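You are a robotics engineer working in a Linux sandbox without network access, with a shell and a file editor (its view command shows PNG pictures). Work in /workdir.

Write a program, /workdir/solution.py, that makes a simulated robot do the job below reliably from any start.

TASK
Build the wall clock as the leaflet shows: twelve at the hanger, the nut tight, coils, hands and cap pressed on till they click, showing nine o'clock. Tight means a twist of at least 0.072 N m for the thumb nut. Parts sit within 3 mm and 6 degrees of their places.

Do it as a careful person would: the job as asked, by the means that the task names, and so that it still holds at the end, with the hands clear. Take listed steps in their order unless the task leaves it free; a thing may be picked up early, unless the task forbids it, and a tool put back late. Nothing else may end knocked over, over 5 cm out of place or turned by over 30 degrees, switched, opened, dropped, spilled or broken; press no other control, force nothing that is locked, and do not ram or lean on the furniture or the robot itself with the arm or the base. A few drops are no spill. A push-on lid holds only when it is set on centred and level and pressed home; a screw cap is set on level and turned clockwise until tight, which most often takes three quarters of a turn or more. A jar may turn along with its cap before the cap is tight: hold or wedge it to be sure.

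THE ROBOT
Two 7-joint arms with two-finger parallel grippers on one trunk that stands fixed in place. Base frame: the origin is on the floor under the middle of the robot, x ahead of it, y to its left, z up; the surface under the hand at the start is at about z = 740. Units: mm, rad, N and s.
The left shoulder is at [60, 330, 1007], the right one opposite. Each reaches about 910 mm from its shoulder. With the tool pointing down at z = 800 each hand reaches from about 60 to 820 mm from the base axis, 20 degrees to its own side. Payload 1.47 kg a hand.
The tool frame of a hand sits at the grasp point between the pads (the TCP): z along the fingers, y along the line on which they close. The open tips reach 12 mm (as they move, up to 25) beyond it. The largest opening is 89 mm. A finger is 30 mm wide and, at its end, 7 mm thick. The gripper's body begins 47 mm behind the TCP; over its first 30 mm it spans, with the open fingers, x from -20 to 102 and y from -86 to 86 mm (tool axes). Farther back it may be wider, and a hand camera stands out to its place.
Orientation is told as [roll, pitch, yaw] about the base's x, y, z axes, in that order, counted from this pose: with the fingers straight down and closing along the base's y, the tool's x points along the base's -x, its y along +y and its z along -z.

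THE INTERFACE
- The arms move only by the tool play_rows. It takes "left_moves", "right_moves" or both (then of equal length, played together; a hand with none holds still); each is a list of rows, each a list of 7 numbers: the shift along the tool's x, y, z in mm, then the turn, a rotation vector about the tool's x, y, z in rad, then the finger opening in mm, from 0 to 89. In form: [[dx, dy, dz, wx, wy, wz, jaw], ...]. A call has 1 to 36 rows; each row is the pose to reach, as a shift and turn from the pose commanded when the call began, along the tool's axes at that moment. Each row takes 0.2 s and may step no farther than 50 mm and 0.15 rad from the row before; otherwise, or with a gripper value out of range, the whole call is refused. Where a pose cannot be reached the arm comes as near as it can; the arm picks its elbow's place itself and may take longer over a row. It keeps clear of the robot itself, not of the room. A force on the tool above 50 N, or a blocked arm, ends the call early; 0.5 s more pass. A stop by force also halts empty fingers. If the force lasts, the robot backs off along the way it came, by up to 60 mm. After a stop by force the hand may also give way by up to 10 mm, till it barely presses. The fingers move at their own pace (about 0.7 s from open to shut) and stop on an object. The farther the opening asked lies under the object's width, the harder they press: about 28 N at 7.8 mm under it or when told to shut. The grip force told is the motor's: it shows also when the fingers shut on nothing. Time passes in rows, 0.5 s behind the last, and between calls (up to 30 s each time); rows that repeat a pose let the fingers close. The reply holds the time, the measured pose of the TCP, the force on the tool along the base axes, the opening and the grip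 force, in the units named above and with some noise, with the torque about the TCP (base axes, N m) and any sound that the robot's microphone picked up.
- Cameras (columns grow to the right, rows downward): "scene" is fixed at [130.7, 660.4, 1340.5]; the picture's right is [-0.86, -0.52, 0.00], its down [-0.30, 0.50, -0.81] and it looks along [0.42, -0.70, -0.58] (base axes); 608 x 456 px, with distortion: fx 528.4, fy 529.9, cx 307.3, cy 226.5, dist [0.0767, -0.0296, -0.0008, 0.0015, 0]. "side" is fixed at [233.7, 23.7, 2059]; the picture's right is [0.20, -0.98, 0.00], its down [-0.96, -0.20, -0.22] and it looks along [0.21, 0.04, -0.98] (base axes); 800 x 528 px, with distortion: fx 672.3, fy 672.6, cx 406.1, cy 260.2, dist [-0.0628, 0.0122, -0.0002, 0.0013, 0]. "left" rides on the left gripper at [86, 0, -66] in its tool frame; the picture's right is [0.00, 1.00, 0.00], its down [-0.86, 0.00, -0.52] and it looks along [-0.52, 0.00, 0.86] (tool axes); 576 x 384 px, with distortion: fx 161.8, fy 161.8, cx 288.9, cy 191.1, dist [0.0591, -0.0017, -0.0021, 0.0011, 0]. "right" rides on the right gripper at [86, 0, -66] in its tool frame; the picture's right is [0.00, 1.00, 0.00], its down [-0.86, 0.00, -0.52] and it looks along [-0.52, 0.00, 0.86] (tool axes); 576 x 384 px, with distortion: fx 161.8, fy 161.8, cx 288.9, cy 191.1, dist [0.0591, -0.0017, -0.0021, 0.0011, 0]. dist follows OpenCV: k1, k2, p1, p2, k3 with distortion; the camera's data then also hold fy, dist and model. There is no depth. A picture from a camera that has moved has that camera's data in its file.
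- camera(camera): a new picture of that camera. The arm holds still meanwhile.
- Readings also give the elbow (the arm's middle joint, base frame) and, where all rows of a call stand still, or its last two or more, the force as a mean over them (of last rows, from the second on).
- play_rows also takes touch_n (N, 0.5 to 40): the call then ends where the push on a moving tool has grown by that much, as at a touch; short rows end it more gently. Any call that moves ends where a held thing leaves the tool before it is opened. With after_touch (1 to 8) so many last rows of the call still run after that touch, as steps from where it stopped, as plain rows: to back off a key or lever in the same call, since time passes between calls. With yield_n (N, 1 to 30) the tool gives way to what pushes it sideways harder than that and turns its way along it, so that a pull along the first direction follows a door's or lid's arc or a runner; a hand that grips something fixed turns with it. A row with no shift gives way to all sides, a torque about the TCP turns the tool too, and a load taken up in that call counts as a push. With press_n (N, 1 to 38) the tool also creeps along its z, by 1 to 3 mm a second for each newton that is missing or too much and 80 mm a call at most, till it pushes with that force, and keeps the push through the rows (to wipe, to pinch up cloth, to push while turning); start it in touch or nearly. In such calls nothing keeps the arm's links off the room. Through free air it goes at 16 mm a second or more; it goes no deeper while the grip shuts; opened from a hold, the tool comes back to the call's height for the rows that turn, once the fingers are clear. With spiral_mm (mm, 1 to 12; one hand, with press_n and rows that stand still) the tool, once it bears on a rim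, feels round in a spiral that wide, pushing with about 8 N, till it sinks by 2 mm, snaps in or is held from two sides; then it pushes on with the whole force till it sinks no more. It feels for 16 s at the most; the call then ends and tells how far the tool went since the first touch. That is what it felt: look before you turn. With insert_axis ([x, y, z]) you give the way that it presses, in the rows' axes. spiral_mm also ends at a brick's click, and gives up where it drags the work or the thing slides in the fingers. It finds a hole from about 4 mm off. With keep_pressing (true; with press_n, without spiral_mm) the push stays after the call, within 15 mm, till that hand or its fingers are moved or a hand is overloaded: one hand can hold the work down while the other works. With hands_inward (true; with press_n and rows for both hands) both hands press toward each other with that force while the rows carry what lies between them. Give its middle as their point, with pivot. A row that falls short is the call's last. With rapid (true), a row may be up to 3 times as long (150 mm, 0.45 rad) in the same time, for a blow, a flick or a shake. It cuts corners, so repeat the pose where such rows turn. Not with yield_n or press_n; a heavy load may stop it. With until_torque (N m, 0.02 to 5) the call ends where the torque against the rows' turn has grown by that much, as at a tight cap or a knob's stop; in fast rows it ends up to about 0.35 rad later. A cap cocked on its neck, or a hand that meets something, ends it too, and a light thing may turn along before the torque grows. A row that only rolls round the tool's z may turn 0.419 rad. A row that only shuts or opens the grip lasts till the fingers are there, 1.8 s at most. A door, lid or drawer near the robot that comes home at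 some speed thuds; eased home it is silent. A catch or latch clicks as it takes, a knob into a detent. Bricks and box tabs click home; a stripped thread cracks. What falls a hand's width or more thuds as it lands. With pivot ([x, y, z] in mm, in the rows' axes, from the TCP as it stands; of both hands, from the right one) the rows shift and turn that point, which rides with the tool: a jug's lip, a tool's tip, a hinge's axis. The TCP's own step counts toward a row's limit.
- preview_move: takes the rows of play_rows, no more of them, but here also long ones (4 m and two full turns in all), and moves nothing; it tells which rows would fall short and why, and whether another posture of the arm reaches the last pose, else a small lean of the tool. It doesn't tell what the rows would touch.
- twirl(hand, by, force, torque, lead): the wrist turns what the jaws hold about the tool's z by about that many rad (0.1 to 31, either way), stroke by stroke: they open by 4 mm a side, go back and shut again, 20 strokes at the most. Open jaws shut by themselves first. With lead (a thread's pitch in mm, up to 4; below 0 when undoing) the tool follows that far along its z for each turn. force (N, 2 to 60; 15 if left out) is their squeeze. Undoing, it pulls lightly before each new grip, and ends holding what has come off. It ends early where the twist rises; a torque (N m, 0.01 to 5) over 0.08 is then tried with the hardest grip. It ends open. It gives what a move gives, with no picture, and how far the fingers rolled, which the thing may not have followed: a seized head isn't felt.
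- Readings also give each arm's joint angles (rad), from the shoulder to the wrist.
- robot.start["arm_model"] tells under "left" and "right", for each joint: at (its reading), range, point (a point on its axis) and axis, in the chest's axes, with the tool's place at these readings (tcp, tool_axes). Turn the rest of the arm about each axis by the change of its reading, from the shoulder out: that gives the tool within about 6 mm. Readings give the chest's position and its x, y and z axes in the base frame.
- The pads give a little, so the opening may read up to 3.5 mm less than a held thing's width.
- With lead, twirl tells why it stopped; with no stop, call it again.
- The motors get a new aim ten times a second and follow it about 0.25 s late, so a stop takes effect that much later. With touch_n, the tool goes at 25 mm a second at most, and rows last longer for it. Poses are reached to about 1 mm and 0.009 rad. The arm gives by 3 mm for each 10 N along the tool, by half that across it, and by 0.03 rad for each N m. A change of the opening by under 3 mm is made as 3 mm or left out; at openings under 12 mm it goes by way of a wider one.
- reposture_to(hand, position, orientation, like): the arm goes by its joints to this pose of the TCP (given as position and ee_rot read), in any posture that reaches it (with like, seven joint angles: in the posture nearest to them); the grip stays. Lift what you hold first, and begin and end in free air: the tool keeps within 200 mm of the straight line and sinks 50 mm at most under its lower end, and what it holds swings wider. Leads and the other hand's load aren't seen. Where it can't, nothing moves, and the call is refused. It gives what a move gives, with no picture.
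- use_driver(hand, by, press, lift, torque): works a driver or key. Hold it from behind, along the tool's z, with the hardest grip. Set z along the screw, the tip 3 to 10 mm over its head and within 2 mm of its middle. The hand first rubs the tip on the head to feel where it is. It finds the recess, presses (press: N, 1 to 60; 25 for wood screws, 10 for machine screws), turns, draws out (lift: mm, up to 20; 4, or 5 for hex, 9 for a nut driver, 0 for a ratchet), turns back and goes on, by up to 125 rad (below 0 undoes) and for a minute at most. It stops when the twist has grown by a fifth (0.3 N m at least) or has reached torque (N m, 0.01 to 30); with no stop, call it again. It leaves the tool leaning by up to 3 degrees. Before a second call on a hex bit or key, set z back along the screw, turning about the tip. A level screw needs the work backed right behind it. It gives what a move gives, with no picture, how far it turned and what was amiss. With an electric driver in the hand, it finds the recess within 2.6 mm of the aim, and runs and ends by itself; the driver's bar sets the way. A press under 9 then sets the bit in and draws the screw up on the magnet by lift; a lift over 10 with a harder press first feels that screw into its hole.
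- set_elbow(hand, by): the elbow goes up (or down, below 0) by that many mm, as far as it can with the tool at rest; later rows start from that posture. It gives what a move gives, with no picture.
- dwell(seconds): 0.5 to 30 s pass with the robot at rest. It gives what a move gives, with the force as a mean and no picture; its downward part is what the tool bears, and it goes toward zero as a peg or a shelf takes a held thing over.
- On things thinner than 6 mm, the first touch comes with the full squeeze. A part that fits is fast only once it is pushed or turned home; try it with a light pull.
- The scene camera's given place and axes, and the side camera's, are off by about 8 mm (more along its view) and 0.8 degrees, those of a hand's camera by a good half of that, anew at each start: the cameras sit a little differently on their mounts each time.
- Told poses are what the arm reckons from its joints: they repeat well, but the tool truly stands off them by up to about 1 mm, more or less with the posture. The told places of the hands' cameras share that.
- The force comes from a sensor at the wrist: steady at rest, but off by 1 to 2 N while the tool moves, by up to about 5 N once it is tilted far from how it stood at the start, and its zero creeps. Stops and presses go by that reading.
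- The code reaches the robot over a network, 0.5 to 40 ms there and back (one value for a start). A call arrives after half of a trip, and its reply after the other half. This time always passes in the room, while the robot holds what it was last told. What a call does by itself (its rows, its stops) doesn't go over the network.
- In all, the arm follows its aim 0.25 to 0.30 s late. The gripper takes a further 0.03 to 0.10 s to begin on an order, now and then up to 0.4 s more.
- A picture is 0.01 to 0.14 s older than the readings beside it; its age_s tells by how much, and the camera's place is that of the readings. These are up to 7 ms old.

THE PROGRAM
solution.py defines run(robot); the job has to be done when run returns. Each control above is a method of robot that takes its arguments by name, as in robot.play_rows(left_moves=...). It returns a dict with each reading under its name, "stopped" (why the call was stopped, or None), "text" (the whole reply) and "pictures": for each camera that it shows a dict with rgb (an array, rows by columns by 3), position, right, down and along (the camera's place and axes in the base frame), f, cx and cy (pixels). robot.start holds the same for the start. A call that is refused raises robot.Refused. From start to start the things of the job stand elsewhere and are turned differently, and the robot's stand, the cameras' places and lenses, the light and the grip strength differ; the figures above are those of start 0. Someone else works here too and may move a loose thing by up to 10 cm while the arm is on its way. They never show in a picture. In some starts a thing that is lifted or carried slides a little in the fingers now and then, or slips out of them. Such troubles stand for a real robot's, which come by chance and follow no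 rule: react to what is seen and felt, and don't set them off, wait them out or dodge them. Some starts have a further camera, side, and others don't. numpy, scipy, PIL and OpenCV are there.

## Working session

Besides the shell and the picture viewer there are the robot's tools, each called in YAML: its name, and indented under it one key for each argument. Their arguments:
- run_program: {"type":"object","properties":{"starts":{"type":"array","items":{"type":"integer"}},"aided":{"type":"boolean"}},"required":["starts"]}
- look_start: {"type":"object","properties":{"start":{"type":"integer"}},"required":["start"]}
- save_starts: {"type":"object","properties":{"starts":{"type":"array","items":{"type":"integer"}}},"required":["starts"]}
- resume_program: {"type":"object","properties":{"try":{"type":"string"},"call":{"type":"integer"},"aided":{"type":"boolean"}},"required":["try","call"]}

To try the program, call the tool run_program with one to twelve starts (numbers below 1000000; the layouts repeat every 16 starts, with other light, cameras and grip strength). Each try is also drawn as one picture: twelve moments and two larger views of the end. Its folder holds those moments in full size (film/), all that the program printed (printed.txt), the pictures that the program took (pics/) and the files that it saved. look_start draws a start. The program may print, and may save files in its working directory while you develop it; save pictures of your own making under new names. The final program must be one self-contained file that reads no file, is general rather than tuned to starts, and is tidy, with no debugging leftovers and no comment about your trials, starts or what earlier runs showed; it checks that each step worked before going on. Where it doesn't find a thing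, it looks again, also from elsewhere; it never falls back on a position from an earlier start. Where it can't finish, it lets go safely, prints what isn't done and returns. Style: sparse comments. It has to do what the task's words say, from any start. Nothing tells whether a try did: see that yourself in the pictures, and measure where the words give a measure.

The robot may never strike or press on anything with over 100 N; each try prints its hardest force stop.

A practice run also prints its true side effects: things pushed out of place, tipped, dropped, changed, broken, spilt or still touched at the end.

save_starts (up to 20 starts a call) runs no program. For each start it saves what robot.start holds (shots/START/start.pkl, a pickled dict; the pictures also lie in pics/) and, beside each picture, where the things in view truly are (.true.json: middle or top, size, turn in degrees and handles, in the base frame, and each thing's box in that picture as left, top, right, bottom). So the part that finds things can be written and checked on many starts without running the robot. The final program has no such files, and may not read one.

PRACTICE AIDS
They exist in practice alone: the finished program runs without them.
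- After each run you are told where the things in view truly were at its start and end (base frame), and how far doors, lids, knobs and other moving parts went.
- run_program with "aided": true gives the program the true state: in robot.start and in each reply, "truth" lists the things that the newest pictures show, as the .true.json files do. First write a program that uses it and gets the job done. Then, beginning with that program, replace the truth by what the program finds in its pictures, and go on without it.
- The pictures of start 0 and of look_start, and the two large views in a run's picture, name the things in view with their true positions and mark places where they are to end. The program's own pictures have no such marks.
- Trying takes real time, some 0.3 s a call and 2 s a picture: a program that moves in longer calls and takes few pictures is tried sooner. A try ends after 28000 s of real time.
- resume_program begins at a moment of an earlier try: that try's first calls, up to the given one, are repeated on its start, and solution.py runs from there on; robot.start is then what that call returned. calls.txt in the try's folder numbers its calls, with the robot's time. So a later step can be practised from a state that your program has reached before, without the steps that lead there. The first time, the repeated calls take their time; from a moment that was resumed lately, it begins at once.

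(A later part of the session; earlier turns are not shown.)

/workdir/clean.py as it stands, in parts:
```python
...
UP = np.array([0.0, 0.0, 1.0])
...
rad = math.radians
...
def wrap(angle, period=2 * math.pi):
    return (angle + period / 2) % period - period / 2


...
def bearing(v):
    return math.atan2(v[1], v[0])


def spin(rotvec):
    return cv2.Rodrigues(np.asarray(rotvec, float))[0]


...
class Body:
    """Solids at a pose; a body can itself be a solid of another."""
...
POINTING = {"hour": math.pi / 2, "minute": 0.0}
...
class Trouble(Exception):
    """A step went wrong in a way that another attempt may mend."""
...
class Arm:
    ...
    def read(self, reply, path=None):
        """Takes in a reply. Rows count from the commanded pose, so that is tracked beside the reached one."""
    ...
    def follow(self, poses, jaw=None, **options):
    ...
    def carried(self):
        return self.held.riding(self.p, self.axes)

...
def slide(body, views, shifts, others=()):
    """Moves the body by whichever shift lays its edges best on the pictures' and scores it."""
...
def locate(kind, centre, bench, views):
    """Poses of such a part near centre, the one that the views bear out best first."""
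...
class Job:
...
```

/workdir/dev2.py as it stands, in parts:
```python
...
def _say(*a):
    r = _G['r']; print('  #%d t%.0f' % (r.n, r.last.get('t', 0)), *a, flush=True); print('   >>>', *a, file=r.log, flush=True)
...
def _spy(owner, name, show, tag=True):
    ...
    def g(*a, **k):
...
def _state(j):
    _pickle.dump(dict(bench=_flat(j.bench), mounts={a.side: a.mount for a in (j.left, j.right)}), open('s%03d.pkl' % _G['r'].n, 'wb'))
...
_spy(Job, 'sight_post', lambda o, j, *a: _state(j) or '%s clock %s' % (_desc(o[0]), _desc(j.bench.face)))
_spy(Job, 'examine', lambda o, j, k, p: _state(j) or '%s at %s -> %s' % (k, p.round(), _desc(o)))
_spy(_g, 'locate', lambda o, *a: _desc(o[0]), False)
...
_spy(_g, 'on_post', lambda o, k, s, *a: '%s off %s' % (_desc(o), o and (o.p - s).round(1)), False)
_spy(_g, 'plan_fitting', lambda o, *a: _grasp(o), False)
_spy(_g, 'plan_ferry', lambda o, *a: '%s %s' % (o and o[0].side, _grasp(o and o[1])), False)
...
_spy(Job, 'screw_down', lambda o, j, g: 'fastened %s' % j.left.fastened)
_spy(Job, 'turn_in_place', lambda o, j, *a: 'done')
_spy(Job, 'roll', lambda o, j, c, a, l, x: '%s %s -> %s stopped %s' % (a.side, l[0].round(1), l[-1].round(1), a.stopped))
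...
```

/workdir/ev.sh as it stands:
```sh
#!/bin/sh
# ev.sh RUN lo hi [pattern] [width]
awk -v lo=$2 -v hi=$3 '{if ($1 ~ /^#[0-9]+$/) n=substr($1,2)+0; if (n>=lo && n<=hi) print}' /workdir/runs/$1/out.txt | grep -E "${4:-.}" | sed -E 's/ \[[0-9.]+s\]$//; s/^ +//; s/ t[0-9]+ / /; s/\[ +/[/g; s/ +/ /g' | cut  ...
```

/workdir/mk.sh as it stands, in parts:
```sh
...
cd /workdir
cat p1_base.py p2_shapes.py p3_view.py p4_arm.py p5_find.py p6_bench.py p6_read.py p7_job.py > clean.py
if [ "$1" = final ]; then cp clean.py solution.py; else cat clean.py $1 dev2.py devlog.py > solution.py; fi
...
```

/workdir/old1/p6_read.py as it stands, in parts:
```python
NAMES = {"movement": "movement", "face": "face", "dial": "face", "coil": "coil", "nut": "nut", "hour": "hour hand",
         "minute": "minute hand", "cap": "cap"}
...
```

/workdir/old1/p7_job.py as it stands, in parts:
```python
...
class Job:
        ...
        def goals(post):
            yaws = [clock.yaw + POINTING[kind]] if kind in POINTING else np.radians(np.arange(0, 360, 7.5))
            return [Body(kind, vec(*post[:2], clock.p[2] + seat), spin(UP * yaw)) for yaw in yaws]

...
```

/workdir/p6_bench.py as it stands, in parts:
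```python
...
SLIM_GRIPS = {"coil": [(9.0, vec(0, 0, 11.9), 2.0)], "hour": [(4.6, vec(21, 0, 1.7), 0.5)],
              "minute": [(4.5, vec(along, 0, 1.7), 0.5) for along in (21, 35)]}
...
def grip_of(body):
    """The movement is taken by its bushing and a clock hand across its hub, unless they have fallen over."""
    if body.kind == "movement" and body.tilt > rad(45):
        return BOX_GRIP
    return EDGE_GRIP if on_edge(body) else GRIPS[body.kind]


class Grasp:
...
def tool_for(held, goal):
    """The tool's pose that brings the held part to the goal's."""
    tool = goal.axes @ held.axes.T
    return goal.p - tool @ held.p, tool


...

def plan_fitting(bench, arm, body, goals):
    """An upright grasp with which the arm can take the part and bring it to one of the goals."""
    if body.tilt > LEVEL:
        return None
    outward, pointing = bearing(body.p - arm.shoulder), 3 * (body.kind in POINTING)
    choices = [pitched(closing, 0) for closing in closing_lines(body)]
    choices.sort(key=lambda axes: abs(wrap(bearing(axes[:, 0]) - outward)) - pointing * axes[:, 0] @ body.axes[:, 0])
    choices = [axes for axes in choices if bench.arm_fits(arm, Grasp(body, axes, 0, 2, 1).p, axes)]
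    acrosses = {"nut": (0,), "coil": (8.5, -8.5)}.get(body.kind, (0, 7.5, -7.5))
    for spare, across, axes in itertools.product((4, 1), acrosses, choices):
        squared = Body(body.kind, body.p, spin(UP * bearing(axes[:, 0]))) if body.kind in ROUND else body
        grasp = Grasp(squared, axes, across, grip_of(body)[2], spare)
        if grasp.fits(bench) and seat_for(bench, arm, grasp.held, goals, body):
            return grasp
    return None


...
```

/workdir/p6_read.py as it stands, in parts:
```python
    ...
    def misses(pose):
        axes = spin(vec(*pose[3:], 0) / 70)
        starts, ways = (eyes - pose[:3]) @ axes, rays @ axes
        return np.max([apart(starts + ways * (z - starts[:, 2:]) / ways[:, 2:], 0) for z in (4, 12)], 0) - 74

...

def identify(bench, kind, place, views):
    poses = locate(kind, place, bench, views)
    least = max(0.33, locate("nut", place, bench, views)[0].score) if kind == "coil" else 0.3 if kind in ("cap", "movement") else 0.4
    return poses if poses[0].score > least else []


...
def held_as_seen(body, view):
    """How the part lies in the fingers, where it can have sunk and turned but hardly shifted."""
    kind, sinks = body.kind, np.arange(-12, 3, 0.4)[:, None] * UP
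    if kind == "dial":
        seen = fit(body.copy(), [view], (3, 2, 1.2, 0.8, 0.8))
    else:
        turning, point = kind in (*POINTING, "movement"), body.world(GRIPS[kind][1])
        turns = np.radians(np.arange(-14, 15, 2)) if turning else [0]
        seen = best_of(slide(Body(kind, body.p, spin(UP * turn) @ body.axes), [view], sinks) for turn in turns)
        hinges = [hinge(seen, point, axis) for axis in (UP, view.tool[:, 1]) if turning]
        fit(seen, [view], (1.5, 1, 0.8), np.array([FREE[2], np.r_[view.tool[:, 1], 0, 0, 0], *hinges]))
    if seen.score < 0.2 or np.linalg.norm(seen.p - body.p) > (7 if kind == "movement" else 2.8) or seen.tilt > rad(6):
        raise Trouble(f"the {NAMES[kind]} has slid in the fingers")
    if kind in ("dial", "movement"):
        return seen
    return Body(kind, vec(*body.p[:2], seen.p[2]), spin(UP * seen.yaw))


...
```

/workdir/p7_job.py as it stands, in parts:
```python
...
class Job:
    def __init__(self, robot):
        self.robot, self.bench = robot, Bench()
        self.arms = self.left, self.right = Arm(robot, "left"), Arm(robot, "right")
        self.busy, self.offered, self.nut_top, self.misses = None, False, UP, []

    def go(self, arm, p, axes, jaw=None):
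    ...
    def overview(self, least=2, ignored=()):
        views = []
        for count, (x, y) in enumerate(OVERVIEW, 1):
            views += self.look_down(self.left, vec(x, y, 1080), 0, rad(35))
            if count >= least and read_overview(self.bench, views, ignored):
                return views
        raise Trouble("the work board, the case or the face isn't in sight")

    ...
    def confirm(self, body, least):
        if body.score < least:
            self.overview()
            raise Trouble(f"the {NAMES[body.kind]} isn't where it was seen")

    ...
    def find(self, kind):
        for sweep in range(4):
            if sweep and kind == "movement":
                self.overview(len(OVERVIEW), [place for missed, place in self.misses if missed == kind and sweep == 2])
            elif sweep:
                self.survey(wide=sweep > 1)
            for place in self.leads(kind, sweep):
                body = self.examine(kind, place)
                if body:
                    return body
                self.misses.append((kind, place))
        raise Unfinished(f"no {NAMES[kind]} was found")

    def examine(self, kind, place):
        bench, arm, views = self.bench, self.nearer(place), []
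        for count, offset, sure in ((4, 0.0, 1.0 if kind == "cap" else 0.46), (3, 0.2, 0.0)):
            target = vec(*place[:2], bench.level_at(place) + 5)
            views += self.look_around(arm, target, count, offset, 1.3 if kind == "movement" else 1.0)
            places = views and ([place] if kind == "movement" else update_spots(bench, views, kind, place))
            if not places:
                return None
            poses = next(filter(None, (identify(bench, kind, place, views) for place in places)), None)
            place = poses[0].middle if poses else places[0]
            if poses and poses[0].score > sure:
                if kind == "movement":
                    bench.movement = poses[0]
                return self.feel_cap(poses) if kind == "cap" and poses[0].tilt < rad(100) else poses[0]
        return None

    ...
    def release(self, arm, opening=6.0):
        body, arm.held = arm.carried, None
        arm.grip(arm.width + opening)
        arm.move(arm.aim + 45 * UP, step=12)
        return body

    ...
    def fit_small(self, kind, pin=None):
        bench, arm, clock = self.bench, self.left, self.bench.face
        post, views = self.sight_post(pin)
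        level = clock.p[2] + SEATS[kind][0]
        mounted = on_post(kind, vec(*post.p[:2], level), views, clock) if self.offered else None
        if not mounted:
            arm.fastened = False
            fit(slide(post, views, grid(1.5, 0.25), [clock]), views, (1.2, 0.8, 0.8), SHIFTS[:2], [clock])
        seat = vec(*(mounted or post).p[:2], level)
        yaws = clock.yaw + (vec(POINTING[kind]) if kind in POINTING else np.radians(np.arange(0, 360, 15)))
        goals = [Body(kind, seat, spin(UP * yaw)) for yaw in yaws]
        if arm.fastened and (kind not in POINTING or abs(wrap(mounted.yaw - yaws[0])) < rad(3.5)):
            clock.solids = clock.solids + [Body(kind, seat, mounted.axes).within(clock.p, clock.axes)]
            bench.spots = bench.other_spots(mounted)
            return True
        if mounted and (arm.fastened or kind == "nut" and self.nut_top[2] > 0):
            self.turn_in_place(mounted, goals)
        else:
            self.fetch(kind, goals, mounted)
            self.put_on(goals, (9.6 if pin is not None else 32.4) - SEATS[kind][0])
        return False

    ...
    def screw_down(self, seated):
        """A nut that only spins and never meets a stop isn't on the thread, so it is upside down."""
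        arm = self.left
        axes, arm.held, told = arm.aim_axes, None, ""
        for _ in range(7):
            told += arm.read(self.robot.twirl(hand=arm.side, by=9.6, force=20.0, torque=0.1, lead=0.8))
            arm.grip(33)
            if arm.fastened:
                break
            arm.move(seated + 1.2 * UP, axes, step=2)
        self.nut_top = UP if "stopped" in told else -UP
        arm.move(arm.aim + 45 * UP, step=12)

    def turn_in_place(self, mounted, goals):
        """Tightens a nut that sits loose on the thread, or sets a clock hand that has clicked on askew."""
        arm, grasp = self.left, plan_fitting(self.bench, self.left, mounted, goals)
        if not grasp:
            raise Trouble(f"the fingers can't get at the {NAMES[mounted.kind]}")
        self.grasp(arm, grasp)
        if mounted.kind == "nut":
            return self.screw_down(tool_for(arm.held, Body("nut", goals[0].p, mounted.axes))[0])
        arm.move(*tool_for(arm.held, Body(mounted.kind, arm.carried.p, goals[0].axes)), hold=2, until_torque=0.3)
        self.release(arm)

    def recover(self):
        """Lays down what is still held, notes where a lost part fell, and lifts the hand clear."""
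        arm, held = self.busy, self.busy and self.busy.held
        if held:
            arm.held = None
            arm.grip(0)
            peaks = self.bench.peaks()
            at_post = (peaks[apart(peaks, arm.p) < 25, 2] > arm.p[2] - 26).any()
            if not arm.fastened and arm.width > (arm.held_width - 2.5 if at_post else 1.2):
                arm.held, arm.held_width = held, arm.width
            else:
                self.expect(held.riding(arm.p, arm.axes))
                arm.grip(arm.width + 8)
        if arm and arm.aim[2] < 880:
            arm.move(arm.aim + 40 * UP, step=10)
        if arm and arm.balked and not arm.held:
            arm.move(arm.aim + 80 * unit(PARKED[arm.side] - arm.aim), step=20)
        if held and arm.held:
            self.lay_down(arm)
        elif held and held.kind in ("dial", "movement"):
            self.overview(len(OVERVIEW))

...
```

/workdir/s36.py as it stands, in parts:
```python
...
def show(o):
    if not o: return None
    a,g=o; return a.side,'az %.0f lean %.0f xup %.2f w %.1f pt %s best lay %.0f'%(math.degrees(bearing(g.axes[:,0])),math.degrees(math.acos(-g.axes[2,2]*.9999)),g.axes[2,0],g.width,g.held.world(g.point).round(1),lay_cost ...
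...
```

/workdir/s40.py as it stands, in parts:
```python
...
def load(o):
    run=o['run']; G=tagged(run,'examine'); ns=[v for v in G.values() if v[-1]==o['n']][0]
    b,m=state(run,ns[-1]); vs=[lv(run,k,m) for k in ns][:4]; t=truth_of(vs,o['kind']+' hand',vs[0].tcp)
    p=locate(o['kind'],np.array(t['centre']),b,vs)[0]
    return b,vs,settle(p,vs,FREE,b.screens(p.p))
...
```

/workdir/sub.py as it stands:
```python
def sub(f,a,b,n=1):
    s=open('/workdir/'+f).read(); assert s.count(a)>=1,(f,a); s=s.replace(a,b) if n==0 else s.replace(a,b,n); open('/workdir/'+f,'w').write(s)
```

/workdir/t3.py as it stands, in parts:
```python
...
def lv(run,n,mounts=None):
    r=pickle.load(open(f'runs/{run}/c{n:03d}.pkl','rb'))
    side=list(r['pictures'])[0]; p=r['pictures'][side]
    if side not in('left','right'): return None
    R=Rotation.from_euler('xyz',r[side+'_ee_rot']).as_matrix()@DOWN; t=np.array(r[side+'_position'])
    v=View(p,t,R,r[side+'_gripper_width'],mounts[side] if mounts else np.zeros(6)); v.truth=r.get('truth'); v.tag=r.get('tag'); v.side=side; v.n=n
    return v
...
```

```bash
cd /workdir; cat s35.py; ./ev.sh 035_start26 0 999 'held_as_seen (.*)(hour|minute)' 200; grep -h 'held_as_seen' runs/0[23]*/out.txt | grep -E 'seen (hour|minute)' | wc -l; grep -h 'on_post cap' runs/0[23]*/out.txt | sed -E 's/.* sc ([0-9.]+).*/\1/' | sort | tr '\n' ' '; echo; grep -h 'examine cap' runs/0[23]*/out.txt | grep -v None | sed -E 's/.* sc ([0-9.]+).*/\1/' | sort | tr '\n' ' '
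```

```text
import re,glob,collections,sys
C=collections.Counter()
for f in sorted(glob.glob('runs/02[0-9]_start*/out.txt')+glob.glob('runs/0[3-9][0-9]_start*/out.txt')+glob.glob('runs/019_start*/out.txt')):
    if int(f[5:8])<int(sys.argv[1]): continue
    kind=None; seq=[]
    for l in open(f):
        m=re.search(r'held_as_seen .* seen (\w+)',l)
        if m or 'sight_post' in l or 'END' in l:
            if seq: C[(kind,' '.join(seq))]+=1
            seq=[]; kind=m[1] if m else None
        m=re.search(r' press (\d+)\.0 fastened (\w+)',l)
        if m: seq.append(m[1]+m[2][0])
for k in sorted(C,key=str): print(k,C[k])
#401 held_as_seen expected [609.2 141.1 816.9] seen hour p[609.2 141.1 817.6] yaw 94.6 tilt 0 sc 0.00 | err [3.1 0.5 2.1] T8 dyaw -14.4
48
0.57 0.58 0.58 0.59 0.60 0.63 0.63 0.65 0.65 0.65 0.66 0.66 0.67 0.68 0.68 0.68 0.68 0.73 0.73 0.75 0.78 
0.27 0.30 0.31 0.32 0.34 0.35 0.35 0.37 0.37 0.37 0.37 0.38 0.38 0.38 0.38 0.39 0.39 0.40 0.40 0.41 0.41 0.41 0.42 0.43 0.46 0.47 0.47 0.47 0.48 0.48 0.48 0.48 0.49 0.49 0.50 0.50 0.50 0.50 0.50 0.51 0.51 0.52 0.52 0.52 0.53 0.53 0.53 0.53 0.54 0.54 0.54 0.55 0.55 0.55 0.56 0.57 0.57 0.57 0.57 0.57 0.57 0.58 0.58 0.58 0.58 0.58 0.59 0.59 0.59 0.60 0.60 0.61 0.61 0.61 0.62 0.62 0.63 0.63 0.63 0.64 0.64 0.65 0.65 0.65 0.66 0.67 0.69 0.69 
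```

```bash
cd /workdir; cat > s43.py <<'E'
from t3 import *
from multiprocessing import Pool
jobs=[]
for f in sorted(glob.glob('runs/0[23]*/out.txt')):
    run=f.split('/')[1]; mount=None
    for l in open(f):
        m=re.search(r'#(\d+) .*held_as_seen expected \[(.*?)\] seen (hour|minute) .*? yaw (\S+).* T(\d+) dyaw (\S+)',l)
        if m: jobs.append((run,int(m[1]),np.array(m[2].split(),float),m[3],float(m[4]),float(m[6]),int(m[5])))
def mounts(run):
    f=sorted(glob.glob(f'runs/{run}/s*.pkl'))[-1]
    return pickle.load(open(f,'rb'))['mounts']
def one(j):
    run,n,p,kind,yaw,dyaw,T=j
    try: v=lv(run,n,mounts(run))
    except Exception as e: return None
    true=rad(yaw-dyaw)
    exp=bearing(v.tool[:,0]); exp=exp if abs(wrap(exp-true))<1.5 else exp+math.pi
    body=Body(kind,p,spin(UP*exp)); sinks=np.arange(-12,3,0.4)[:,None]*UP
    turns=np.arange(-40,41,2)
    sc=[slide(Body(kind,p,spin(UP*rad(t))@body.axes),[v],sinks).score for t in turns]
    k=int(np.argmax(sc))
    return '%s %d %s toward %d true turn %.1f T%d best %d sc %.2f  at0 %.2f'%(run,n,kind,abs(wrap(exp-bearing(v.tool[:,0])))<1,math.degrees(wrap(true-exp)),T,turns[k],sc[k],sc[20])
with Pool(8) as P:
    for r in P.map(one,jobs):
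        if r: print(r)
E
python3 s43.py
```

```text
020_start3 495 hour toward 1 true turn 3.8 T1 best 4 sc 0.64  at0 0.52
020_start3 553 minute toward 1 true turn -0.2 T0 best 0 sc 0.58  at0 0.58
020_start4 392 hour toward 1 true turn -12.4 T1 best -12 sc 0.60  at0 0.34
020_start4 457 minute toward 1 true turn -5.4 T2 best -6 sc 0.61  at0 0.25
020_start5 374 hour toward 1 true turn -0.1 T0 best 0 sc 0.62  at0 0.62
020_start5 432 minute toward 1 true turn 4.8 T4 best 4 sc 0.61  at0 0.27
020_start6 381 hour toward 1 true turn 7.1 T4 best 8 sc 0.62  at0 0.32
020_start6 417 minute toward 1 true turn -3.8 T5 best -4 sc 0.59  at0 0.31
020_start7 424 hour toward 1 true turn 3.2 T1 best 2 sc 0.62  at0 0.53
020_start7 481 minute toward 1 true turn 3.6 T5 best 4 sc 0.57  at0 0.33
023_start10 337 hour toward 0 true turn 9.8 T2 best 10 sc 0.45  at0 0.27
023_start10 400 minute toward 1 true turn 5.0 T5 best 4 sc 0.59  at0 0.29
023_start11 512 hour toward 1 true turn 6.5 T5 best 6 sc 0.59  at0 0.38
023_start11 577 minute toward 1 true turn 4.6 T0 best 4 sc 0.55  at0 0.25
023_start12 392 hour toward 1 true turn -5.1 T1 best -6 sc 0.56  at0 0.34
023_start12 450 minute toward 1 true turn -4.1 T5 best -4 sc 0.61  at0 0.32
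023_start13 391 hour toward 1 true turn 3.2 T0 best 4 sc 0.60  at0 0.53
023_start13 446 minute toward 1 true turn -0.7 T0 best 0 sc 0.63  at0 0.63
023_start8 359 hour toward 1 true turn -5.7 T5 best -4 sc 0.62  at0 0.49
023_start8 416 minute toward 1 true turn -3.7 T5 best -4 sc 0.57  at0 0.36
023_start9 427 hour toward 1 true turn -4.7 T7 best -4 sc 0.65  at0 0.46
023_start9 486 minute toward 1 true turn 3.7 T6 best 4 sc 0.63  at0 0.28
024_start12 416 hour toward 1 true turn -5.9 T5 best -6 sc 0.61  at0 0.36
024_start12 504 minute toward 1 true turn 4.3 T4 best 4 sc 0.57  at0 0.23
024_start15 513 hour toward 1 true turn 5.6 T6 best 4 sc 0.60  at0 0.44
024_start15 617 minute toward 1 true turn -3.3 T6 best -4 sc 0.55  at0 0.29
025_start18 651 hour toward 1 true turn 6.5 T6 best 6 sc 0.63  at0 0.42
025_start18 713 minute toward 0 true turn 0.1 T0 best 0 sc 0.55  at0 0.55
026_start0 755 hour toward 1 true turn -6.5 T4 best -6 sc 0.63  at0 0.39
026_start0 821 minute toward 1 true turn -3.0 T5 best -4 sc 0.59  at0 0.36
026_start19 516 hour toward 0 true turn -0.3 T1 best 0 sc 0.53  at0 0.53
026_start19 662 minute toward 1 true turn 3.7 T4 best 4 sc 0.57  at0 0.31
026_start20 520 hour toward 1 true turn 5.3 T1 best 6 sc 0.61  at0 0.39
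035_start22 389 hour toward 1 true turn -6.3 T1 best -6 sc 0.65  at0 0.38
035_start22 430 minute toward 0 true turn -3.2 T4 best -4 sc 0.50  at0 0.35
035_start23 381 hour toward 1 true turn 0.1 T0 best 0 sc 0.64  at0 0.64
035_start23 480 minute toward 1 true turn 0.0 T0 best 0 sc 0.59  at0 0.59
035_start24 349 hour toward 1 true turn 0.1 T0 best 0 sc 0.63  at0 0.63
035_start24 417 minute toward 1 true turn 5.1 T3 best 4 sc 0.56  at0 0.24
035_start25 368 hour toward 1 true turn 5.5 T5 best 6 sc 0.61  at0 0.38
035_start25 457 minute toward 1 true turn -3.3 T3 best -4 sc 0.54  at0 0.33
035_start26 401 hour toward 0 true turn 19.5 T8 best 24 sc 0.43  at0 0.20
035_start27 540 hour toward 1 true turn -6.5 T3 best -6 sc 0.63  at0 0.35
035_start27 606 minute toward 1 true turn 4.1 T5 best 4 sc 0.59  at0 0.29
035_start28 475 hour toward 1 true turn -5.4 T5 best -4 sc 0.61  at0 0.42
035_start28 542 minute toward 1 true turn -3.3 T4 best -4 sc 0.60  at0 0.26
035_start29 392 hour toward 1 true turn 5.5 T6 best 4 sc 0.61  at0 0.42
035_start29 455 minute toward 1 true turn 3.2 T4 best 4 sc 0.58  at0 0.32
```

```bash
cd /workdir; python3 - <<'E'
import re,glob,collections
import numpy as np
ok=collections.defaultdict(list); bad=collections.defaultdict(list); post=collections.defaultdict(list); conf=collections.defaultdict(list)
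for f in sorted(glob.glob('runs/0[23]*/out.txt')):
    if int(f[5:8])<23: continue
    for l in open(f):
        m=re.search(r' locate (\w+) p.* sc (\S+) \| err \[(.*?)\]',l)
        if m:
            e=np.linalg.norm(np.array(m[3].split(),float)); (ok if e<5 else bad)[m[1]].append(float(m[2]))
        m=re.search(r' on_post (\w+) p.* sc (\S+) \| err \[(.*?)\]',l)
        if m: post[m[1]].append(float(m[2]))
        m=re.search(r' confirm (\w+) (\S+)',l)
        if m: conf[m[1]].append(float(m[2]))
for k in ok: print(k,'true',len(ok[k]),sorted(ok[k])[:8],'false',len(bad[k]),sorted(bad[k])[-8:])
for k in post: print('post',k,len(post[k]),sorted(post[k])[:6])
for k in conf: print('conf',k,len(conf[k]),sorted(conf[k])[:6])
E
```

```text
movement true 89 [0.29, 0.3, 0.31, 0.41, 0.42, 0.42, 0.42, 0.43] false 25 [0.22, 0.22, 0.22, 0.23, 0.25, 0.26, 0.28, 0.42]
coil true 338 [0.28, 0.28, 0.3, 0.3, 0.38, 0.39, 0.39, 0.42] false 40 [0.19, 0.24, 0.26, 0.26, 0.28, 0.31, 0.32, 0.43]
nut true 48 [0.45, 0.46, 0.46, 0.47, 0.47, 0.47, 0.48, 0.48] false 375 [0.47, 0.47, 0.47, 0.47, 0.47, 0.47, 0.48, 0.49]
hour true 193 [0.34, 0.34, 0.36, 0.36, 0.37, 0.37, 0.37, 0.37] false 0 []
minute true 310 [0.28, 0.31, 0.31, 0.31, 0.32, 0.32, 0.32, 0.32] false 39 [0.29, 0.3, 0.3, 0.32, 0.32, 0.34, 0.48, 0.52]
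cap true 88 [0.26, 0.26, 0.26, 0.27, 0.27, 0.27, 0.28, 0.29] false 166 [0.32, 0.33, 0.34, 0.34, 0.39, 0.41, 0.49, 0.5]
post coil 102 [0.29, 0.29, 0.33, 0.33, 0.34, 0.34]
post nut 36 [0.47, 0.49, 0.5, 0.52, 0.55, 0.55]
post hour 32 [0.4, 0.41, 0.43, 0.45, 0.47, 0.47]
post minute 18 [0.39, 0.43, 0.43, 0.43, 0.47, 0.47]
post cap 16 [0.57, 0.58, 0.59, 0.6, 0.63, 0.63]
conf dial 112 [0.36, 0.37, 0.39, 0.39, 0.4, 0.4]
conf case 84 [0.24, 0.24, 0.25, 0.25, 0.26, 0.26]
conf face 494 [0.2, 0.25, 0.26, 0.26, 0.27, 0.27]
```

```bash
cd /workdir; grep -H -E ' confirm (face|case) 0\.(1|2[0-7])' runs/0[23]*/out.txt | sed -E 's/runs.//; s/.out.txt: */ /' | cut -c1-70 | head -40
```

```text
023_start11 #118 t275 confirm case 0.27 [0.0s]
023_start8 #151 t340 confirm face 0.25 [0.0s]
023_start8 #299 t669 confirm face 0.27 [0.0s]
025_start14 #56 t125 confirm case 0.27 [0.0s]
025_start14 #164 t368 confirm case 0.27 [0.0s]
025_start14 #199 t449 confirm case 0.26 [0.0s]
025_start14 #358 t817 confirm face 0.27 [0.0s]
025_start14 #380 t863 confirm face 0.27 [0.0s]
025_start14 #411 t928 confirm face 0.27 [0.0s]
025_start14 #477 t1090 confirm face 0.26 [0.0s]
025_start14 #498 t1132 confirm face 0.27 [0.0s]
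025_start14 #720 t1986 confirm face 0.20 [0.0s]
025_start20 #56 t120 confirm case 0.25 [0.0s]
025_start20 #101 t209 confirm case 0.26 [0.0s]
025_start20 #130 t270 confirm case 0.24 [0.0s]
026_start14 #209 t494 confirm case 0.26 [0.0s]
026_start14 #243 t571 confirm face 0.27 [0.0s]
026_start14 #302 t705 confirm face 0.27 [0.0s]
026_start14 #362 t858 confirm face 0.26 [0.0s]
026_start14 #580 t1572 confirm face 0.27 [0.0s]
026_start17 #247 t548 confirm face 0.27 [0.0s]
026_start17 #275 t608 confirm face 0.27 [0.0s]
026_start20 #56 t120 confirm case 0.25 [0.0s]
026_start20 #103 t213 confirm case 0.24 [0.0s]
026_start20 #130 t273 confirm case 0.26 [0.0s]
026_start21 #222 t494 confirm case 0.27 [0.0s]
```

```bash
cd /workdir; python3 - <<'E'
from sub import sub
sub('p6_read.py','''def identify(bench, kind, place, views):
    poses = locate(kind, place, bench, views)
    least = max(0.33, locate("nut", place, bench, views)[0].score) if kind == "coil" else 0.3 if kind in ("cap", "movement") else 0.4
    return poses if poses[0].score > least else []''','''def identify(bench, kind, place, views, sweep):
    """The part's likely poses, if it is there; the longer the search has been, the fainter the part may show."""
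    poses = locate(kind, place, bench, views)
    least = {"cap": 0.26, "movement": 0.3, "coil": 0.33}.get(kind, 0.4) * 0.92 ** sweep
    rival = locate("nut", place, bench, views)[0].score if kind == "coil" else 0
    return poses if poses[0].score > max(least, rival) else []''')
sub('p6_read.py','np.arange(-14, 15, 2)) if turning','np.arange(-30, 31, 2)) if turning')
sub('p6_read.py','''    if seen.score < 0.2 or np.linalg.norm(seen.p - body.p) > (7 if kind == "movement" else 2.8) or seen.tilt > rad(6):
''','''    askew = seen.tilt > rad(6) or abs(wrap(seen.yaw - body.yaw)) > rad(14)
    if askew or seen.score < 0.2 or np.linalg.norm(seen.p - body.p) > (7 if kind == "movement" else 2.8):
''')
sub('p7_job.py','''                body = self.examine(kind, place)
                if body:
                    return body
                self.misses.append((kind, place))
''','''                self.misses.append((kind, place))
                body = self.examine(kind, place, sweep)
                if body:
                    self.misses.pop()
                    return body
''')
sub('p7_job.py','def examine(self, kind, place):','def examine(self, kind, place, sweep):')
sub('p7_job.py','identify(bench, kind, place, views) for','identify(bench, kind, place, views, sweep) for')
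sub('dev2.py',"lambda o, j, k, p: _state(j)","lambda o, j, k, p, s: _state(j)")
sub('dev2.py',"_spy(Job, 'turn_in_place', lambda o, j, *a: 'done')","_spy(Job, 'tighten', lambda o, j, *a: 'done')\n_spy(Job, 'set_hand', lambda o, j, *a: 'fastened %s' % j.left.fastened)")
sub('dev2.py',"_spy(_g, 'plan_fitting', lambda o, *a:","_spy(_g, 'plan_fitting', lambda o, *a, **k:")
sub('p7_job.py','''        self.busy, self.offered, self.nut_top, self.misses = None, False, UP, []
''','''        self.busy, self.offered, self.nut_top, self.misses, self.doubts = None, False, UP, [], 0
''')
sub('p7_job.py','''        if body.score < least:
            self.overview()
''','''        """What keeps turning up in the same place may only be hard to see, so a little less is asked each time."""
        self.doubts = self.doubts + 1 if body.score < least * 0.9 ** min(self.doubts, 3) else 0
        if self.doubts:
            self.overview()
''')
sub('p7_job.py','''        if mounted and (arm.fastened or kind == "nut" and self.nut_top[2] > 0):
            self.turn_in_place(mounted, goals)
        else:
''','''        if arm.fastened:
            self.set_hand(mounted, goals[0])
        elif mounted and kind == "nut" and self.nut_top[2] > 0:
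            self.tighten(mounted, goals)
        else:
''')
sub('p7_job.py','abs(wrap(mounted.yaw - yaws[0])) < rad(3.5)','abs(wrap(mounted.yaw - yaws[0])) < rad(4)')
s=open('p7_job.py').read()
a=s.index('    def turn_in_place'); b=s.index('    def recover')
s=s[:a]+'''    def grasp_mounted(self, mounted, goals, grip=None):
        grasp = plan_fitting(self.bench, self.left, mounted, goals, grip)
        if not grasp:
            raise Trouble(f"the fingers can't get at the {NAMES[mounted.kind]}")
        self.grasp(self.left, grasp)

    def tighten(self, nut, goals):
        self.grasp_mounted(nut, goals)
        self.screw_down(tool_for(self.left.held, Body("nut", goals[0].p, nut.axes))[0])

    def set_hand(self, hand, goal):
        """A clock hand that has clicked on askew is turned by its pointer till it comes free, and then set right."""
        arm, error = self.left, wrap(goal.yaw - hand.yaw)
        self.grasp_mounted(hand, [goal], SLIM_GRIPS[hand.kind][0])
        hub = arm.carried.p

        def swing(start, end):
            yaws = np.linspace(start, end, 2 + int(abs(end - start) / rad(1.5)))
            arm.follow([tool_for(arm.held, Body(hand.kind, hub, spin(UP * yaw))) for yaw in (*yaws, end, end)])
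            return end

        yaw = hand.yaw
        while arm.fastened and abs(yaw - hand.yaw) < rad(24):
            yaw = swing(yaw, yaw + math.copysign(rad(3.5), error))
        swing(yaw, hand.yaw + error)
        self.release(arm, 10)

'''+s[b:]
open('p7_job.py','w').write(s)
sub('p6_bench.py','def plan_fitting(bench, arm, body, goals):','def plan_fitting(bench, arm, body, goals, grip=None):')
sub('p6_bench.py','''    acrosses = {"nut": (0,), "coil": (8.5, -8.5)}.get(body.kind, (0, 7.5, -7.5))
''','''    acrosses = (0,) if grip or body.kind == "nut" else (8.5, -8.5) if body.kind == "coil" else (0, 7.5, -7.5)
''')
sub('p6_bench.py','grasp = Grasp(squared, axes, across, grip_of(body)[2], spare)','grasp = Grasp(squared, axes, across, (grip or grip_of(body))[2], spare, grip)')
E
cat x2.py; cat mk.sh; grep -n 'def copy' -A6 p2_shapes.py; grep -n 'def yaw' -A4 p2_shapes.py
```

```text
import random as _random
_DROP = {'dial': 0.35, 'movement': 0.35, 'coil': 0.15, 'nut': 0.4, 'hour': 0.45, 'minute': 0.45, 'cap': 0.35}
_follow0, _travel0, _st = Arm.follow, Arm.travel, {'in': False, 'n': {}}
def _travel(self, *a, **k):
    _st['in'] = True
    try: return _travel0(self, *a, **k)
    finally: _st['in'] = False
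def _follow(self, poses, jaw=None, **o):
    if 'rng' not in _st: _st['rng'] = _random.Random(int(self.robot.start['left_position'][0] * 1000))
    rng = _st['rng']
    if _st['in'] and self.held and len(poses) > 6 and not o and _st['n'].get(self.held.kind, 0) < 2 and rng.random() < _DROP[self.held.kind]:
        _st['in'] = False
        _st['n'][self.held.kind] = _st['n'].get(self.held.kind, 0) + 1
        k = int(len(poses) * (0.25 + 0.6 * rng.random()))
        _follow0(self, poses[:k + 1], jaw)
        _say('TESTDROP', self.held.kind, self.carried.p.round())
        self.robot.play_rows(**{self.side + '_moves': [[0, 0, 0, 0, 0, 0, self.width + 8]] * 3})
        self.play([(self.aim, self.aim_axes)] * 3, 0)
        poses = poses[k + 1:] or [poses[-1]]
    return _follow0(self, poses, jaw, **o)
Arm.travel, Arm.follow = _travel, _follow
_press0 = Arm.press
def _press(self, force):
    if self.held and self.held.kind != 'coil' and _st['rng'].random() < 0.6:
        _say('TESTWEAK'); self.move(hold=5, press_n=2.5); return
    return _press0(self, force)
Arm.press = _press
#!/bin/sh
cd /workdir
cat p1_base.py p2_shapes.py p3_view.py p4_arm.py p5_find.py p6_bench.py p6_read.py p7_job.py > clean.py
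if [ "$1" = final ]; then cp clean.py solution.py; else cat clean.py $1 dev2.py devlog.py > solution.py; fi
python3 -m py_compile solution.py
112:    def copy(self):
113-        return Body(self.kind, self.p, self.axes, self.solids)
114-
115-    def skin(self):
116-        return self.world(skin_of(tuple(self.solids)))
117-
118-    def within(self, p, axes):
109:    def yaw(self):
110-        return bearing(self.axes[:, 0])
111-
112-    def copy(self):
113-        return Body(self.kind, self.p, self.axes, self.solids)
```

```bash
cd /workdir; cat > x6.py <<'E'


import random as _random
_put0, _done6 = Job.put_on, {}
def _put_on(self, goals, h):
    kind = goals[0].kind
    rng = _done6.setdefault('rng', _random.Random(int(self.robot.start['left_position'][0] * 1000)))
    if kind in POINTING and kind not in _done6:
        _done6[kind] = off = rng.choice((5.5, 8, 14, 25)) * rng.choice((1, -1))
        _say('TESTASKEW', kind, off)
        goals = [Body(kind, g.p, spin(UP * (g.yaw + rad(off)))) for g in goals]
    return _put0(self, goals, h)
Job.put_on = _put_on
E
./mk.sh x6.py
```

```text
(no output)
```

run_program:
  starts: [30,31,32,33,34,35,36,37]
  aided: true

```text
start 30: the program ran to its end; ended at 1733 s after 692 calls; force stops 0; side effects: none; picture: runs/038_start30/film.png
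truly, at the start (base frame, mm): clock movement middle [772.0, -14.0, 776.0], turned -9.0 degrees; pink clock face middle [643.0, 335.0, 768.0], turned -140.0 degrees; hour coil middle [538.0, 15.0, 760.0], turned -90.0 degrees; hour coil middle [552.0, -33.0, 760.0], turned 8.0 degrees; hour coil middle [593.0, 15.0, 760.0], turned -90.0 degrees; hour coil middle [593.0, -45.0, 760.0], turned -90.0 degrees; thumb nut middle [577.0, -85.0, 756.0], turned -77.0 degrees; hour hand middle [711.0, -50.0, 755.0], turned 70.0 degrees; minute hand middle [669.0, -148.0, 752.0], turned 26.0 degrees; pearl cap middle [490.0, -112.0, 746.0], turned -67.0 degrees; clock case middle [621.0, 140.0, 769.0], turned -90.0 degrees; green work board middle [643.0, 140.0, 757.0], turned -90.0 degrees
truly, at the end (base frame, mm): clock movement middle [599.0, 142.0, 785.0], turned -92.0 degrees; pink clock face middle [607.0, 142.0, 782.0], turned -91.0 degrees; hour coil middle [668.0, 140.0, 788.0], turned -68.0 degrees; hour coil middle [606.0, 82.0, 788.0], turned -58.0 degrees; hour coil middle [609.0, 202.0, 788.0], turned 9.0 degrees; hour coil middle [548.0, 143.0, 788.0], turned -115.0 degrees; thumb nut middle [607.0, 142.0, 784.0], turned -67.0 degrees; hour hand middle [608.0, 154.0, 793.0], turned -92.0 degrees; minute hand middle [627.0, 141.0, 800.0], turned -91.0 degrees; pearl cap middle [607.0, 142.0, 810.0], turned 143.0 degrees
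#246 Once more, as the coil has slid in the fingers
#447 Once more, as the hour hand slipped in the fingers
#690 The clock is built.

start 31: the program ran to its end; ended at 2503 s after 994 calls; force stops 0; side effects: none; picture: runs/038_start31/film.png
truly, at the start (base frame, mm): clock movement middle [656.0, -66.0, 776.0], turned 106.0 degrees; pink clock face middle [593.0, 335.0, 768.0], turned -140.0 degrees; hour coil middle [488.0, 15.0, 760.0], turned -90.0 degrees; hour coil middle [458.0, -27.0, 760.0], turned 101.0 degrees; hour coil middle [543.0, 15.0, 760.0], turned -90.0 degrees; hour coil middle [513.0, -45.0, 760.0], turned -120.0 degrees; thumb nut middle [543.0, -105.0, 756.0], turned -90.0 degrees; hour hand middle [587.0, -31.0, 755.0], turned -48.0 degrees; minute hand middle [665.0, -147.0, 745.0], turned -98.0 degrees; pearl cap middle [465.0, -81.0, 758.0], turned -56.0 degrees; clock case middle [571.0, 140.0, 769.0], turned -90.0 degrees; green work board middle [593.0, 140.0, 757.0], turned -90.0 degrees
truly, at the end (base frame, mm): clock movement middle [549.0, 142.0, 785.0], turned -91.0 degrees; pink clock face middle [557.0, 141.0, 782.0], turned -91.0 degrees; hour coil middle [618.0, 141.0, 788.0], turned -24.0 degrees; hour coil middle [556.0, 82.0, 788.0], turned 68.0 degrees; hour coil middle [559.0, 202.0, 788.0], turned 28.0 degrees; hour coil middle [498.0, 143.0, 788.0], turned 103.0 degrees; thumb nut middle [557.0, 142.0, 784.0], turned -63.0 degrees; hour hand middle [557.0, 155.0, 793.0], turned -91.0 degrees; minute hand middle [577.0, 142.0, 800.0], turned -90.0 degrees; pearl cap middle [557.0, 142.0, 810.0], turned -23.0 degrees; clock case middle [571.0, 141.0, 769.0], turned -91.0 degrees
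#352 Once more, as the hour hand slipped in the fingers
#380 Once more, as the hour hand has slid in the fingers
#550 Once more, as the grip missed the minute hand
#796 Once more, as the grip missed the minute hand
#992 The clock is built.

start 32: the program ran to its end; ended at 1384 s after 552 calls; force stops 0; side effects: none; picture: runs/038_start32/film.png
truly, at the start (base frame, mm): clock movement middle [706.0, -112.0, 776.0], turned 91.0 degrees; pink clock face middle [593.0, 285.0, 768.0], turned -140.0 degrees; hour coil middle [438.0, 20.0, 748.0], turned -64.0 degrees; hour coil middle [426.0, -100.0, 747.0], turned -155.0 degrees; hour coil middle [543.0, -35.0, 760.0], turned -90.0 degrees; hour coil middle [543.0, -95.0, 760.0], turned -90.0 degrees; thumb nut middle [519.0, -138.0, 756.0], turned 101.0 degrees; hour hand middle [610.0, -72.0, 755.0], turned -98.0 degrees; minute hand middle [638.0, -193.0, 755.0], turned -141.0 degrees; pearl cap middle [361.0, -47.0, 746.0], turned -148.0 degrees; clock case middle [571.0, 90.0, 769.0], turned -90.0 degrees; green work board middle [593.0, 90.0, 757.0], turned -90.0 degrees
truly, at the end (base frame, mm): clock movement middle [547.0, 90.0, 785.0], turned -91.0 degrees; pink clock face middle [556.0, 91.0, 782.0], turned -90.0 degrees; hour coil middle [496.0, 91.0, 788.0], turned 111.0 degrees; hour coil middle [556.0, 30.0, 788.0], turned -95.0 degrees; hour coil middle [616.0, 90.0, 788.0], turned -67.0 degrees; hour coil middle [557.0, 150.0, 788.0], turned 44.0 degrees; thumb nut middle [555.0, 90.0, 784.0], turned 102.0 degrees; hour hand middle [556.0, 103.0, 792.0], turned -91.0 degrees; minute hand middle [575.0, 90.0, 800.0], turned -91.0 degrees; pearl cap middle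 [555.0, 90.0, 810.0], turned -138.0 degrees
#548 The clock is built.

start 33: the program ran to its end; ended at 1489 s after 584 calls; force stops 0; side effects: none; picture: runs/038_start33/film.png
truly, at the start (base frame, mm): clock movement middle [664.0, -41.0, 776.0], turned -80.0 degrees; pink clock face middle [593.0, 335.0, 768.0], turned -140.0 degrees; hour coil middle [431.0, 25.0, 748.0], turned 21.0 degrees; hour coil middle [407.0, -21.0, 748.0], turned -117.0 degrees; hour coil middle [535.0, 25.0, 760.0], turned -141.0 degrees; hour coil middle [543.0, -45.0, 760.0], turned -90.0 degrees; thumb nut middle [504.0, -164.0, 744.0], turned -23.0 degrees; hour hand middle [587.0, -19.0, 755.0], turned 127.0 degrees; minute hand middle [674.0, -149.0, 751.0], turned -51.0 degrees; pearl cap middle [455.0, -81.0, 758.0], turned 63.0 degrees; clock case middle [571.0, 140.0, 769.0], turned -90.0 degrees; green work board middle [593.0, 140.0, 757.0], turned -90.0 degrees
truly, at the end (base frame, mm): clock movement middle [549.0, 140.0, 785.0], turned -90.0 degrees; pink clock face middle [557.0, 140.0, 782.0], turned -90.0 degrees; hour coil middle [498.0, 139.0, 788.0], turned -151.0 degrees; hour coil middle [558.0, 79.0, 788.0], turned -158.0 degrees; hour coil middle [618.0, 140.0, 788.0], turned -119.0 degrees; hour coil middle [557.0, 199.0, 788.0], turned 46.0 degrees; thumb nut middle [557.0, 140.0, 784.0], turned -29.0 degrees; hour hand middle [557.0, 152.0, 792.0], turned -90.0 degrees; minute hand middle [577.0, 140.0, 800.0], turned -89.0 degrees; pearl cap middle [557.0, 140.0, 810.0], turned 94.0 degrees; clock case middle [571.0, 139.0, 769.0], turned -90.0 degrees
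#289 Once more, as the nut slides over the thread, so it is upside down
#409 Once more, as the hour hand slipped in the fingers
#582 The clock is built.

start 34: the program ran to its end; ended at 2695 s after 969 calls; force stops 0; side effects: none; picture: runs/038_start34/film.png
truly, at the start (base frame, mm): clock movement middle [707.0, -38.0, 776.0], turned 69.0 degrees; pink clock face middle [593.0, 285.0, 768.0], turned -140.0 degrees; hour coil middle [488.0, -35.0, 760.0], turned -90.0 degrees; hour coil middle [458.0, -90.0, 760.0], turned 149.0 degrees; hour coil middle [543.0, -35.0, 760.0], turned -90.0 degrees; hour coil middle [543.0, -95.0, 760.0], turned -90.0 degrees; thumb nut middle [543.0, -155.0, 756.0], turned -90.0 degrees; hour hand middle [669.0, -134.0, 755.0], turned 19.0 degrees; minute hand middle [587.0, -193.0, 754.0], turned -15.0 degrees; pearl cap middle [441.0, -169.0, 746.0], turned 109.0 degrees; clock case middle [571.0, 90.0, 769.0], turned -90.0 degrees; green work board middle [593.0, 90.0, 757.0], turned -90.0 degrees
truly, at the end (base frame, mm): clock movement middle [548.0, 93.0, 787.0], turned -88.0 degrees; pink clock face middle [557.0, 93.0, 786.0], turned -89.0 degrees; hour coil middle [496.0, 91.0, 789.0], turned 137.0 degrees; hour coil middle [616.0, 94.0, 794.0], turned -157.0 degrees; hour coil middle [558.0, 32.0, 792.0], turned -156.0 degrees; hour coil middle [554.0, 152.0, 792.0], turned 46.0 degrees; thumb nut middle [556.0, 93.0, 787.0], turned -88.0 degrees; hour hand middle [554.0, 106.0, 797.0], turned -82.0 degrees; minute hand middle [588.0, -197.0, 752.0], turned -20.0 degrees; pearl cap middle [441.0, -169.0, 746.0], turned 109.0 degrees
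#399 Once more, as the hour hand doesn't go on
#436 Once more, as the hour hand doesn't go on
#475 Once more, as the hour hand doesn't go on
#516 Once more, as the hour hand doesn't go on
#593 Once more, as the hour hand doesn't go on
#634 Once more, as the hour hand doesn't go on
#675 Once more, as the hour hand doesn't go on
#716 Once more, as the hour hand doesn't go on
#757 Once more, as the hour hand doesn't go on
#798 Once more, as the hour hand doesn't go on
#839 Once more, as the hour hand doesn't go on
#880 Once more, as the hour hand doesn't go on
#921 Once more, as the hour hand doesn't go on
#962 Once more, as the hour hand doesn't go on
#962 Stopped, as it went wrong too often. Not done: hour hand, minute hand, cap

start 35: the program ran to its end; ended at 1543 s after 594 calls; force stops 0; side effects: none; picture: runs/038_start35/film.png
truly, at the start (base frame, mm): clock movement middle [817.0, 176.0, 776.0], turned -86.0 degrees; pink clock face middle [693.0, 335.0, 768.0], turned -140.0 degrees; hour coil middle [525.0, 58.0, 748.0], turned 79.0 degrees; hour coil middle [532.0, -9.0, 747.0], turned -73.0 degrees; hour coil middle [632.0, 11.0, 760.0], turned -135.0 degrees; hour coil middle [643.0, -45.0, 760.0], turned -90.0 degrees; thumb nut middle [643.0, -105.0, 756.0], turned -90.0 degrees; hour hand middle [697.0, -7.0, 755.0], turned -92.0 degrees; minute hand middle [741.0, -123.0, 755.0], turned -68.0 degrees; pearl cap middle [427.0, -25.0, 746.0], turned 21.0 degrees; clock case middle [671.0, 140.0, 769.0], turned -90.0 degrees; green work board middle [693.0, 140.0, 757.0], turned -90.0 degrees
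truly, at the end (base frame, mm): clock movement middle [648.0, 140.0, 785.0], turned -90.0 degrees; pink clock face middle [656.0, 141.0, 782.0], turned -89.0 degrees; hour coil middle [596.0, 139.0, 788.0], turned -68.0 degrees; hour coil middle [657.0, 80.0, 788.0], turned 22.0 degrees; hour coil middle [656.0, 200.0, 788.0], turned -22.0 degrees; hour coil middle [716.0, 141.0, 788.0], turned -66.0 degrees; thumb nut middle [656.0, 140.0, 784.0], turned -150.0 degrees; hour hand middle [656.0, 153.0, 792.0], turned -90.0 degrees; minute hand middle [676.0, 140.0, 800.0], turned -89.0 degrees; pearl cap middle [656.0, 140.0, 810.0], turned 52.0 degrees
#592 The clock is built.

start 36: the program ran to its end; ended at 1309 s after 520 calls; force stops 0; side effects: none; picture: runs/038_start36/film.png
truly, at the start (base frame, mm): clock movement middle [714.0, -14.0, 776.0], turned -5.0 degrees; pink clock face middle [593.0, 335.0, 768.0], turned -140.0 degrees; hour coil middle [420.0, -5.0, 748.0], turned -25.0 degrees; hour coil middle [409.0, -71.0, 748.0], turned -153.0 degrees; hour coil middle [543.0, 15.0, 760.0], turned -90.0 degrees; hour coil middle [543.0, -45.0, 760.0], turned -90.0 degrees; thumb nut middle [543.0, -105.0, 756.0], turned -90.0 degrees; hour hand middle [610.0, -22.0, 755.0], turned -98.0 degrees; minute hand middle [665.0, -101.0, 755.0], turned -43.0 degrees; pearl cap middle [523.0, -155.0, 746.0], turned 96.0 degrees; clock case middle [571.0, 140.0, 769.0], turned -90.0 degrees; green work board middle [593.0, 140.0, 757.0], turned -90.0 degrees
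truly, at the end (base frame, mm): clock movement middle [549.0, 142.0, 785.0], turned -90.0 degrees; pink clock face middle [557.0, 142.0, 782.0], turned -90.0 degrees; hour coil middle [557.0, 82.0, 788.0], turned -69.0 degrees; hour coil middle [497.0, 142.0, 788.0], turned 67.0 degrees; hour coil middle [617.0, 141.0, 788.0], turned -85.0 degrees; hour coil middle [558.0, 202.0, 788.0], turned 44.0 degrees; thumb nut middle [557.0, 142.0, 784.0], turned -77.0 degrees; hour hand middle [557.0, 155.0, 792.0], turned -90.0 degrees; minute hand middle [577.0, 140.0, 801.0], turned -95.0 degrees; pearl cap middle [557.0, 142.0, 810.0], turned 50.0 degrees; clock case middle [570.0, 141.0, 769.0], turned -90.0 degrees
#518 The clock is built.

start 37: the program ran to its end; ended at 1476 s after 601 calls; force stops 0; side effects: none; picture: runs/038_start37/film.png
truly, at the start (base frame, mm): clock movement middle [760.0, -33.0, 776.0], turned 41.0 degrees; pink clock face middle [643.0, 335.0, 768.0], turned -140.0 degrees; hour coil middle [470.0, 106.0, 748.0], turned 8.0 degrees; hour coil middle [473.0, -34.0, 748.0], turned 92.0 degrees; hour coil middle [593.0, 15.0, 760.0], turned -90.0 degrees; hour coil middle [561.0, -37.0, 760.0], turned -33.0 degrees; thumb nut middle [593.0, -105.0, 756.0], turned -90.0 degrees; hour hand middle [660.0, -22.0, 755.0], turned -98.0 degrees; minute hand middle [660.0, -93.0, 755.0], turned 50.0 degrees; pearl cap middle [507.0, -99.0, 758.0], turned 28.0 degrees; clock case middle [621.0, 140.0, 769.0], turned -90.0 degrees; green work board middle [643.0, 140.0, 757.0], turned -90.0 degrees
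truly, at the end (base frame, mm): clock movement middle [599.0, 138.0, 785.0], turned -89.0 degrees; pink clock face middle [607.0, 138.0, 782.0], turned -89.0 degrees; hour coil middle [607.0, 199.0, 788.0], turned 121.0 degrees; hour coil middle [608.0, 79.0, 788.0], turned 51.0 degrees; hour coil middle [668.0, 139.0, 788.0], turned -67.0 degrees; hour coil middle [548.0, 138.0, 788.0], turned 150.0 degrees; thumb nut middle [607.0, 138.0, 784.0], turned -75.0 degrees; hour hand middle [607.0, 151.0, 792.0], turned -89.0 degrees; minute hand middle [627.0, 134.0, 801.0], turned -103.0 degrees; pearl cap middle [507.0, -99.0, 758.0], turned 28.0 degrees
#86 Once more, as the movement slipped in the fingers
#513 Once more, as the minute hand slipped in the fingers
#522 Once more, as the fingers can't get at the minute hand
#529 Once more, as the fingers can't get at the minute hand
#536 Once more, as the fingers can't get at the minute hand
#543 Once more, as the fingers can't get at the minute hand
#550 Once more, as the fingers can't get at the minute hand
#557 Once more, as the fingers can't get at the minute hand
#564 Once more, as the fingers can't get at the minute hand
#571 Once more, as the fingers can't get at the minute hand
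#578 Once more, as the fingers can't get at the minute hand
#585 Once more, as the fingers can't get at the minute hand
#592 Once more, as the fingers can't get at the minute hand
#599 Once more, as the fingers can't get at the minute hand
#599 Stopped, as it went wrong too often. Not done: minute hand, cap
```

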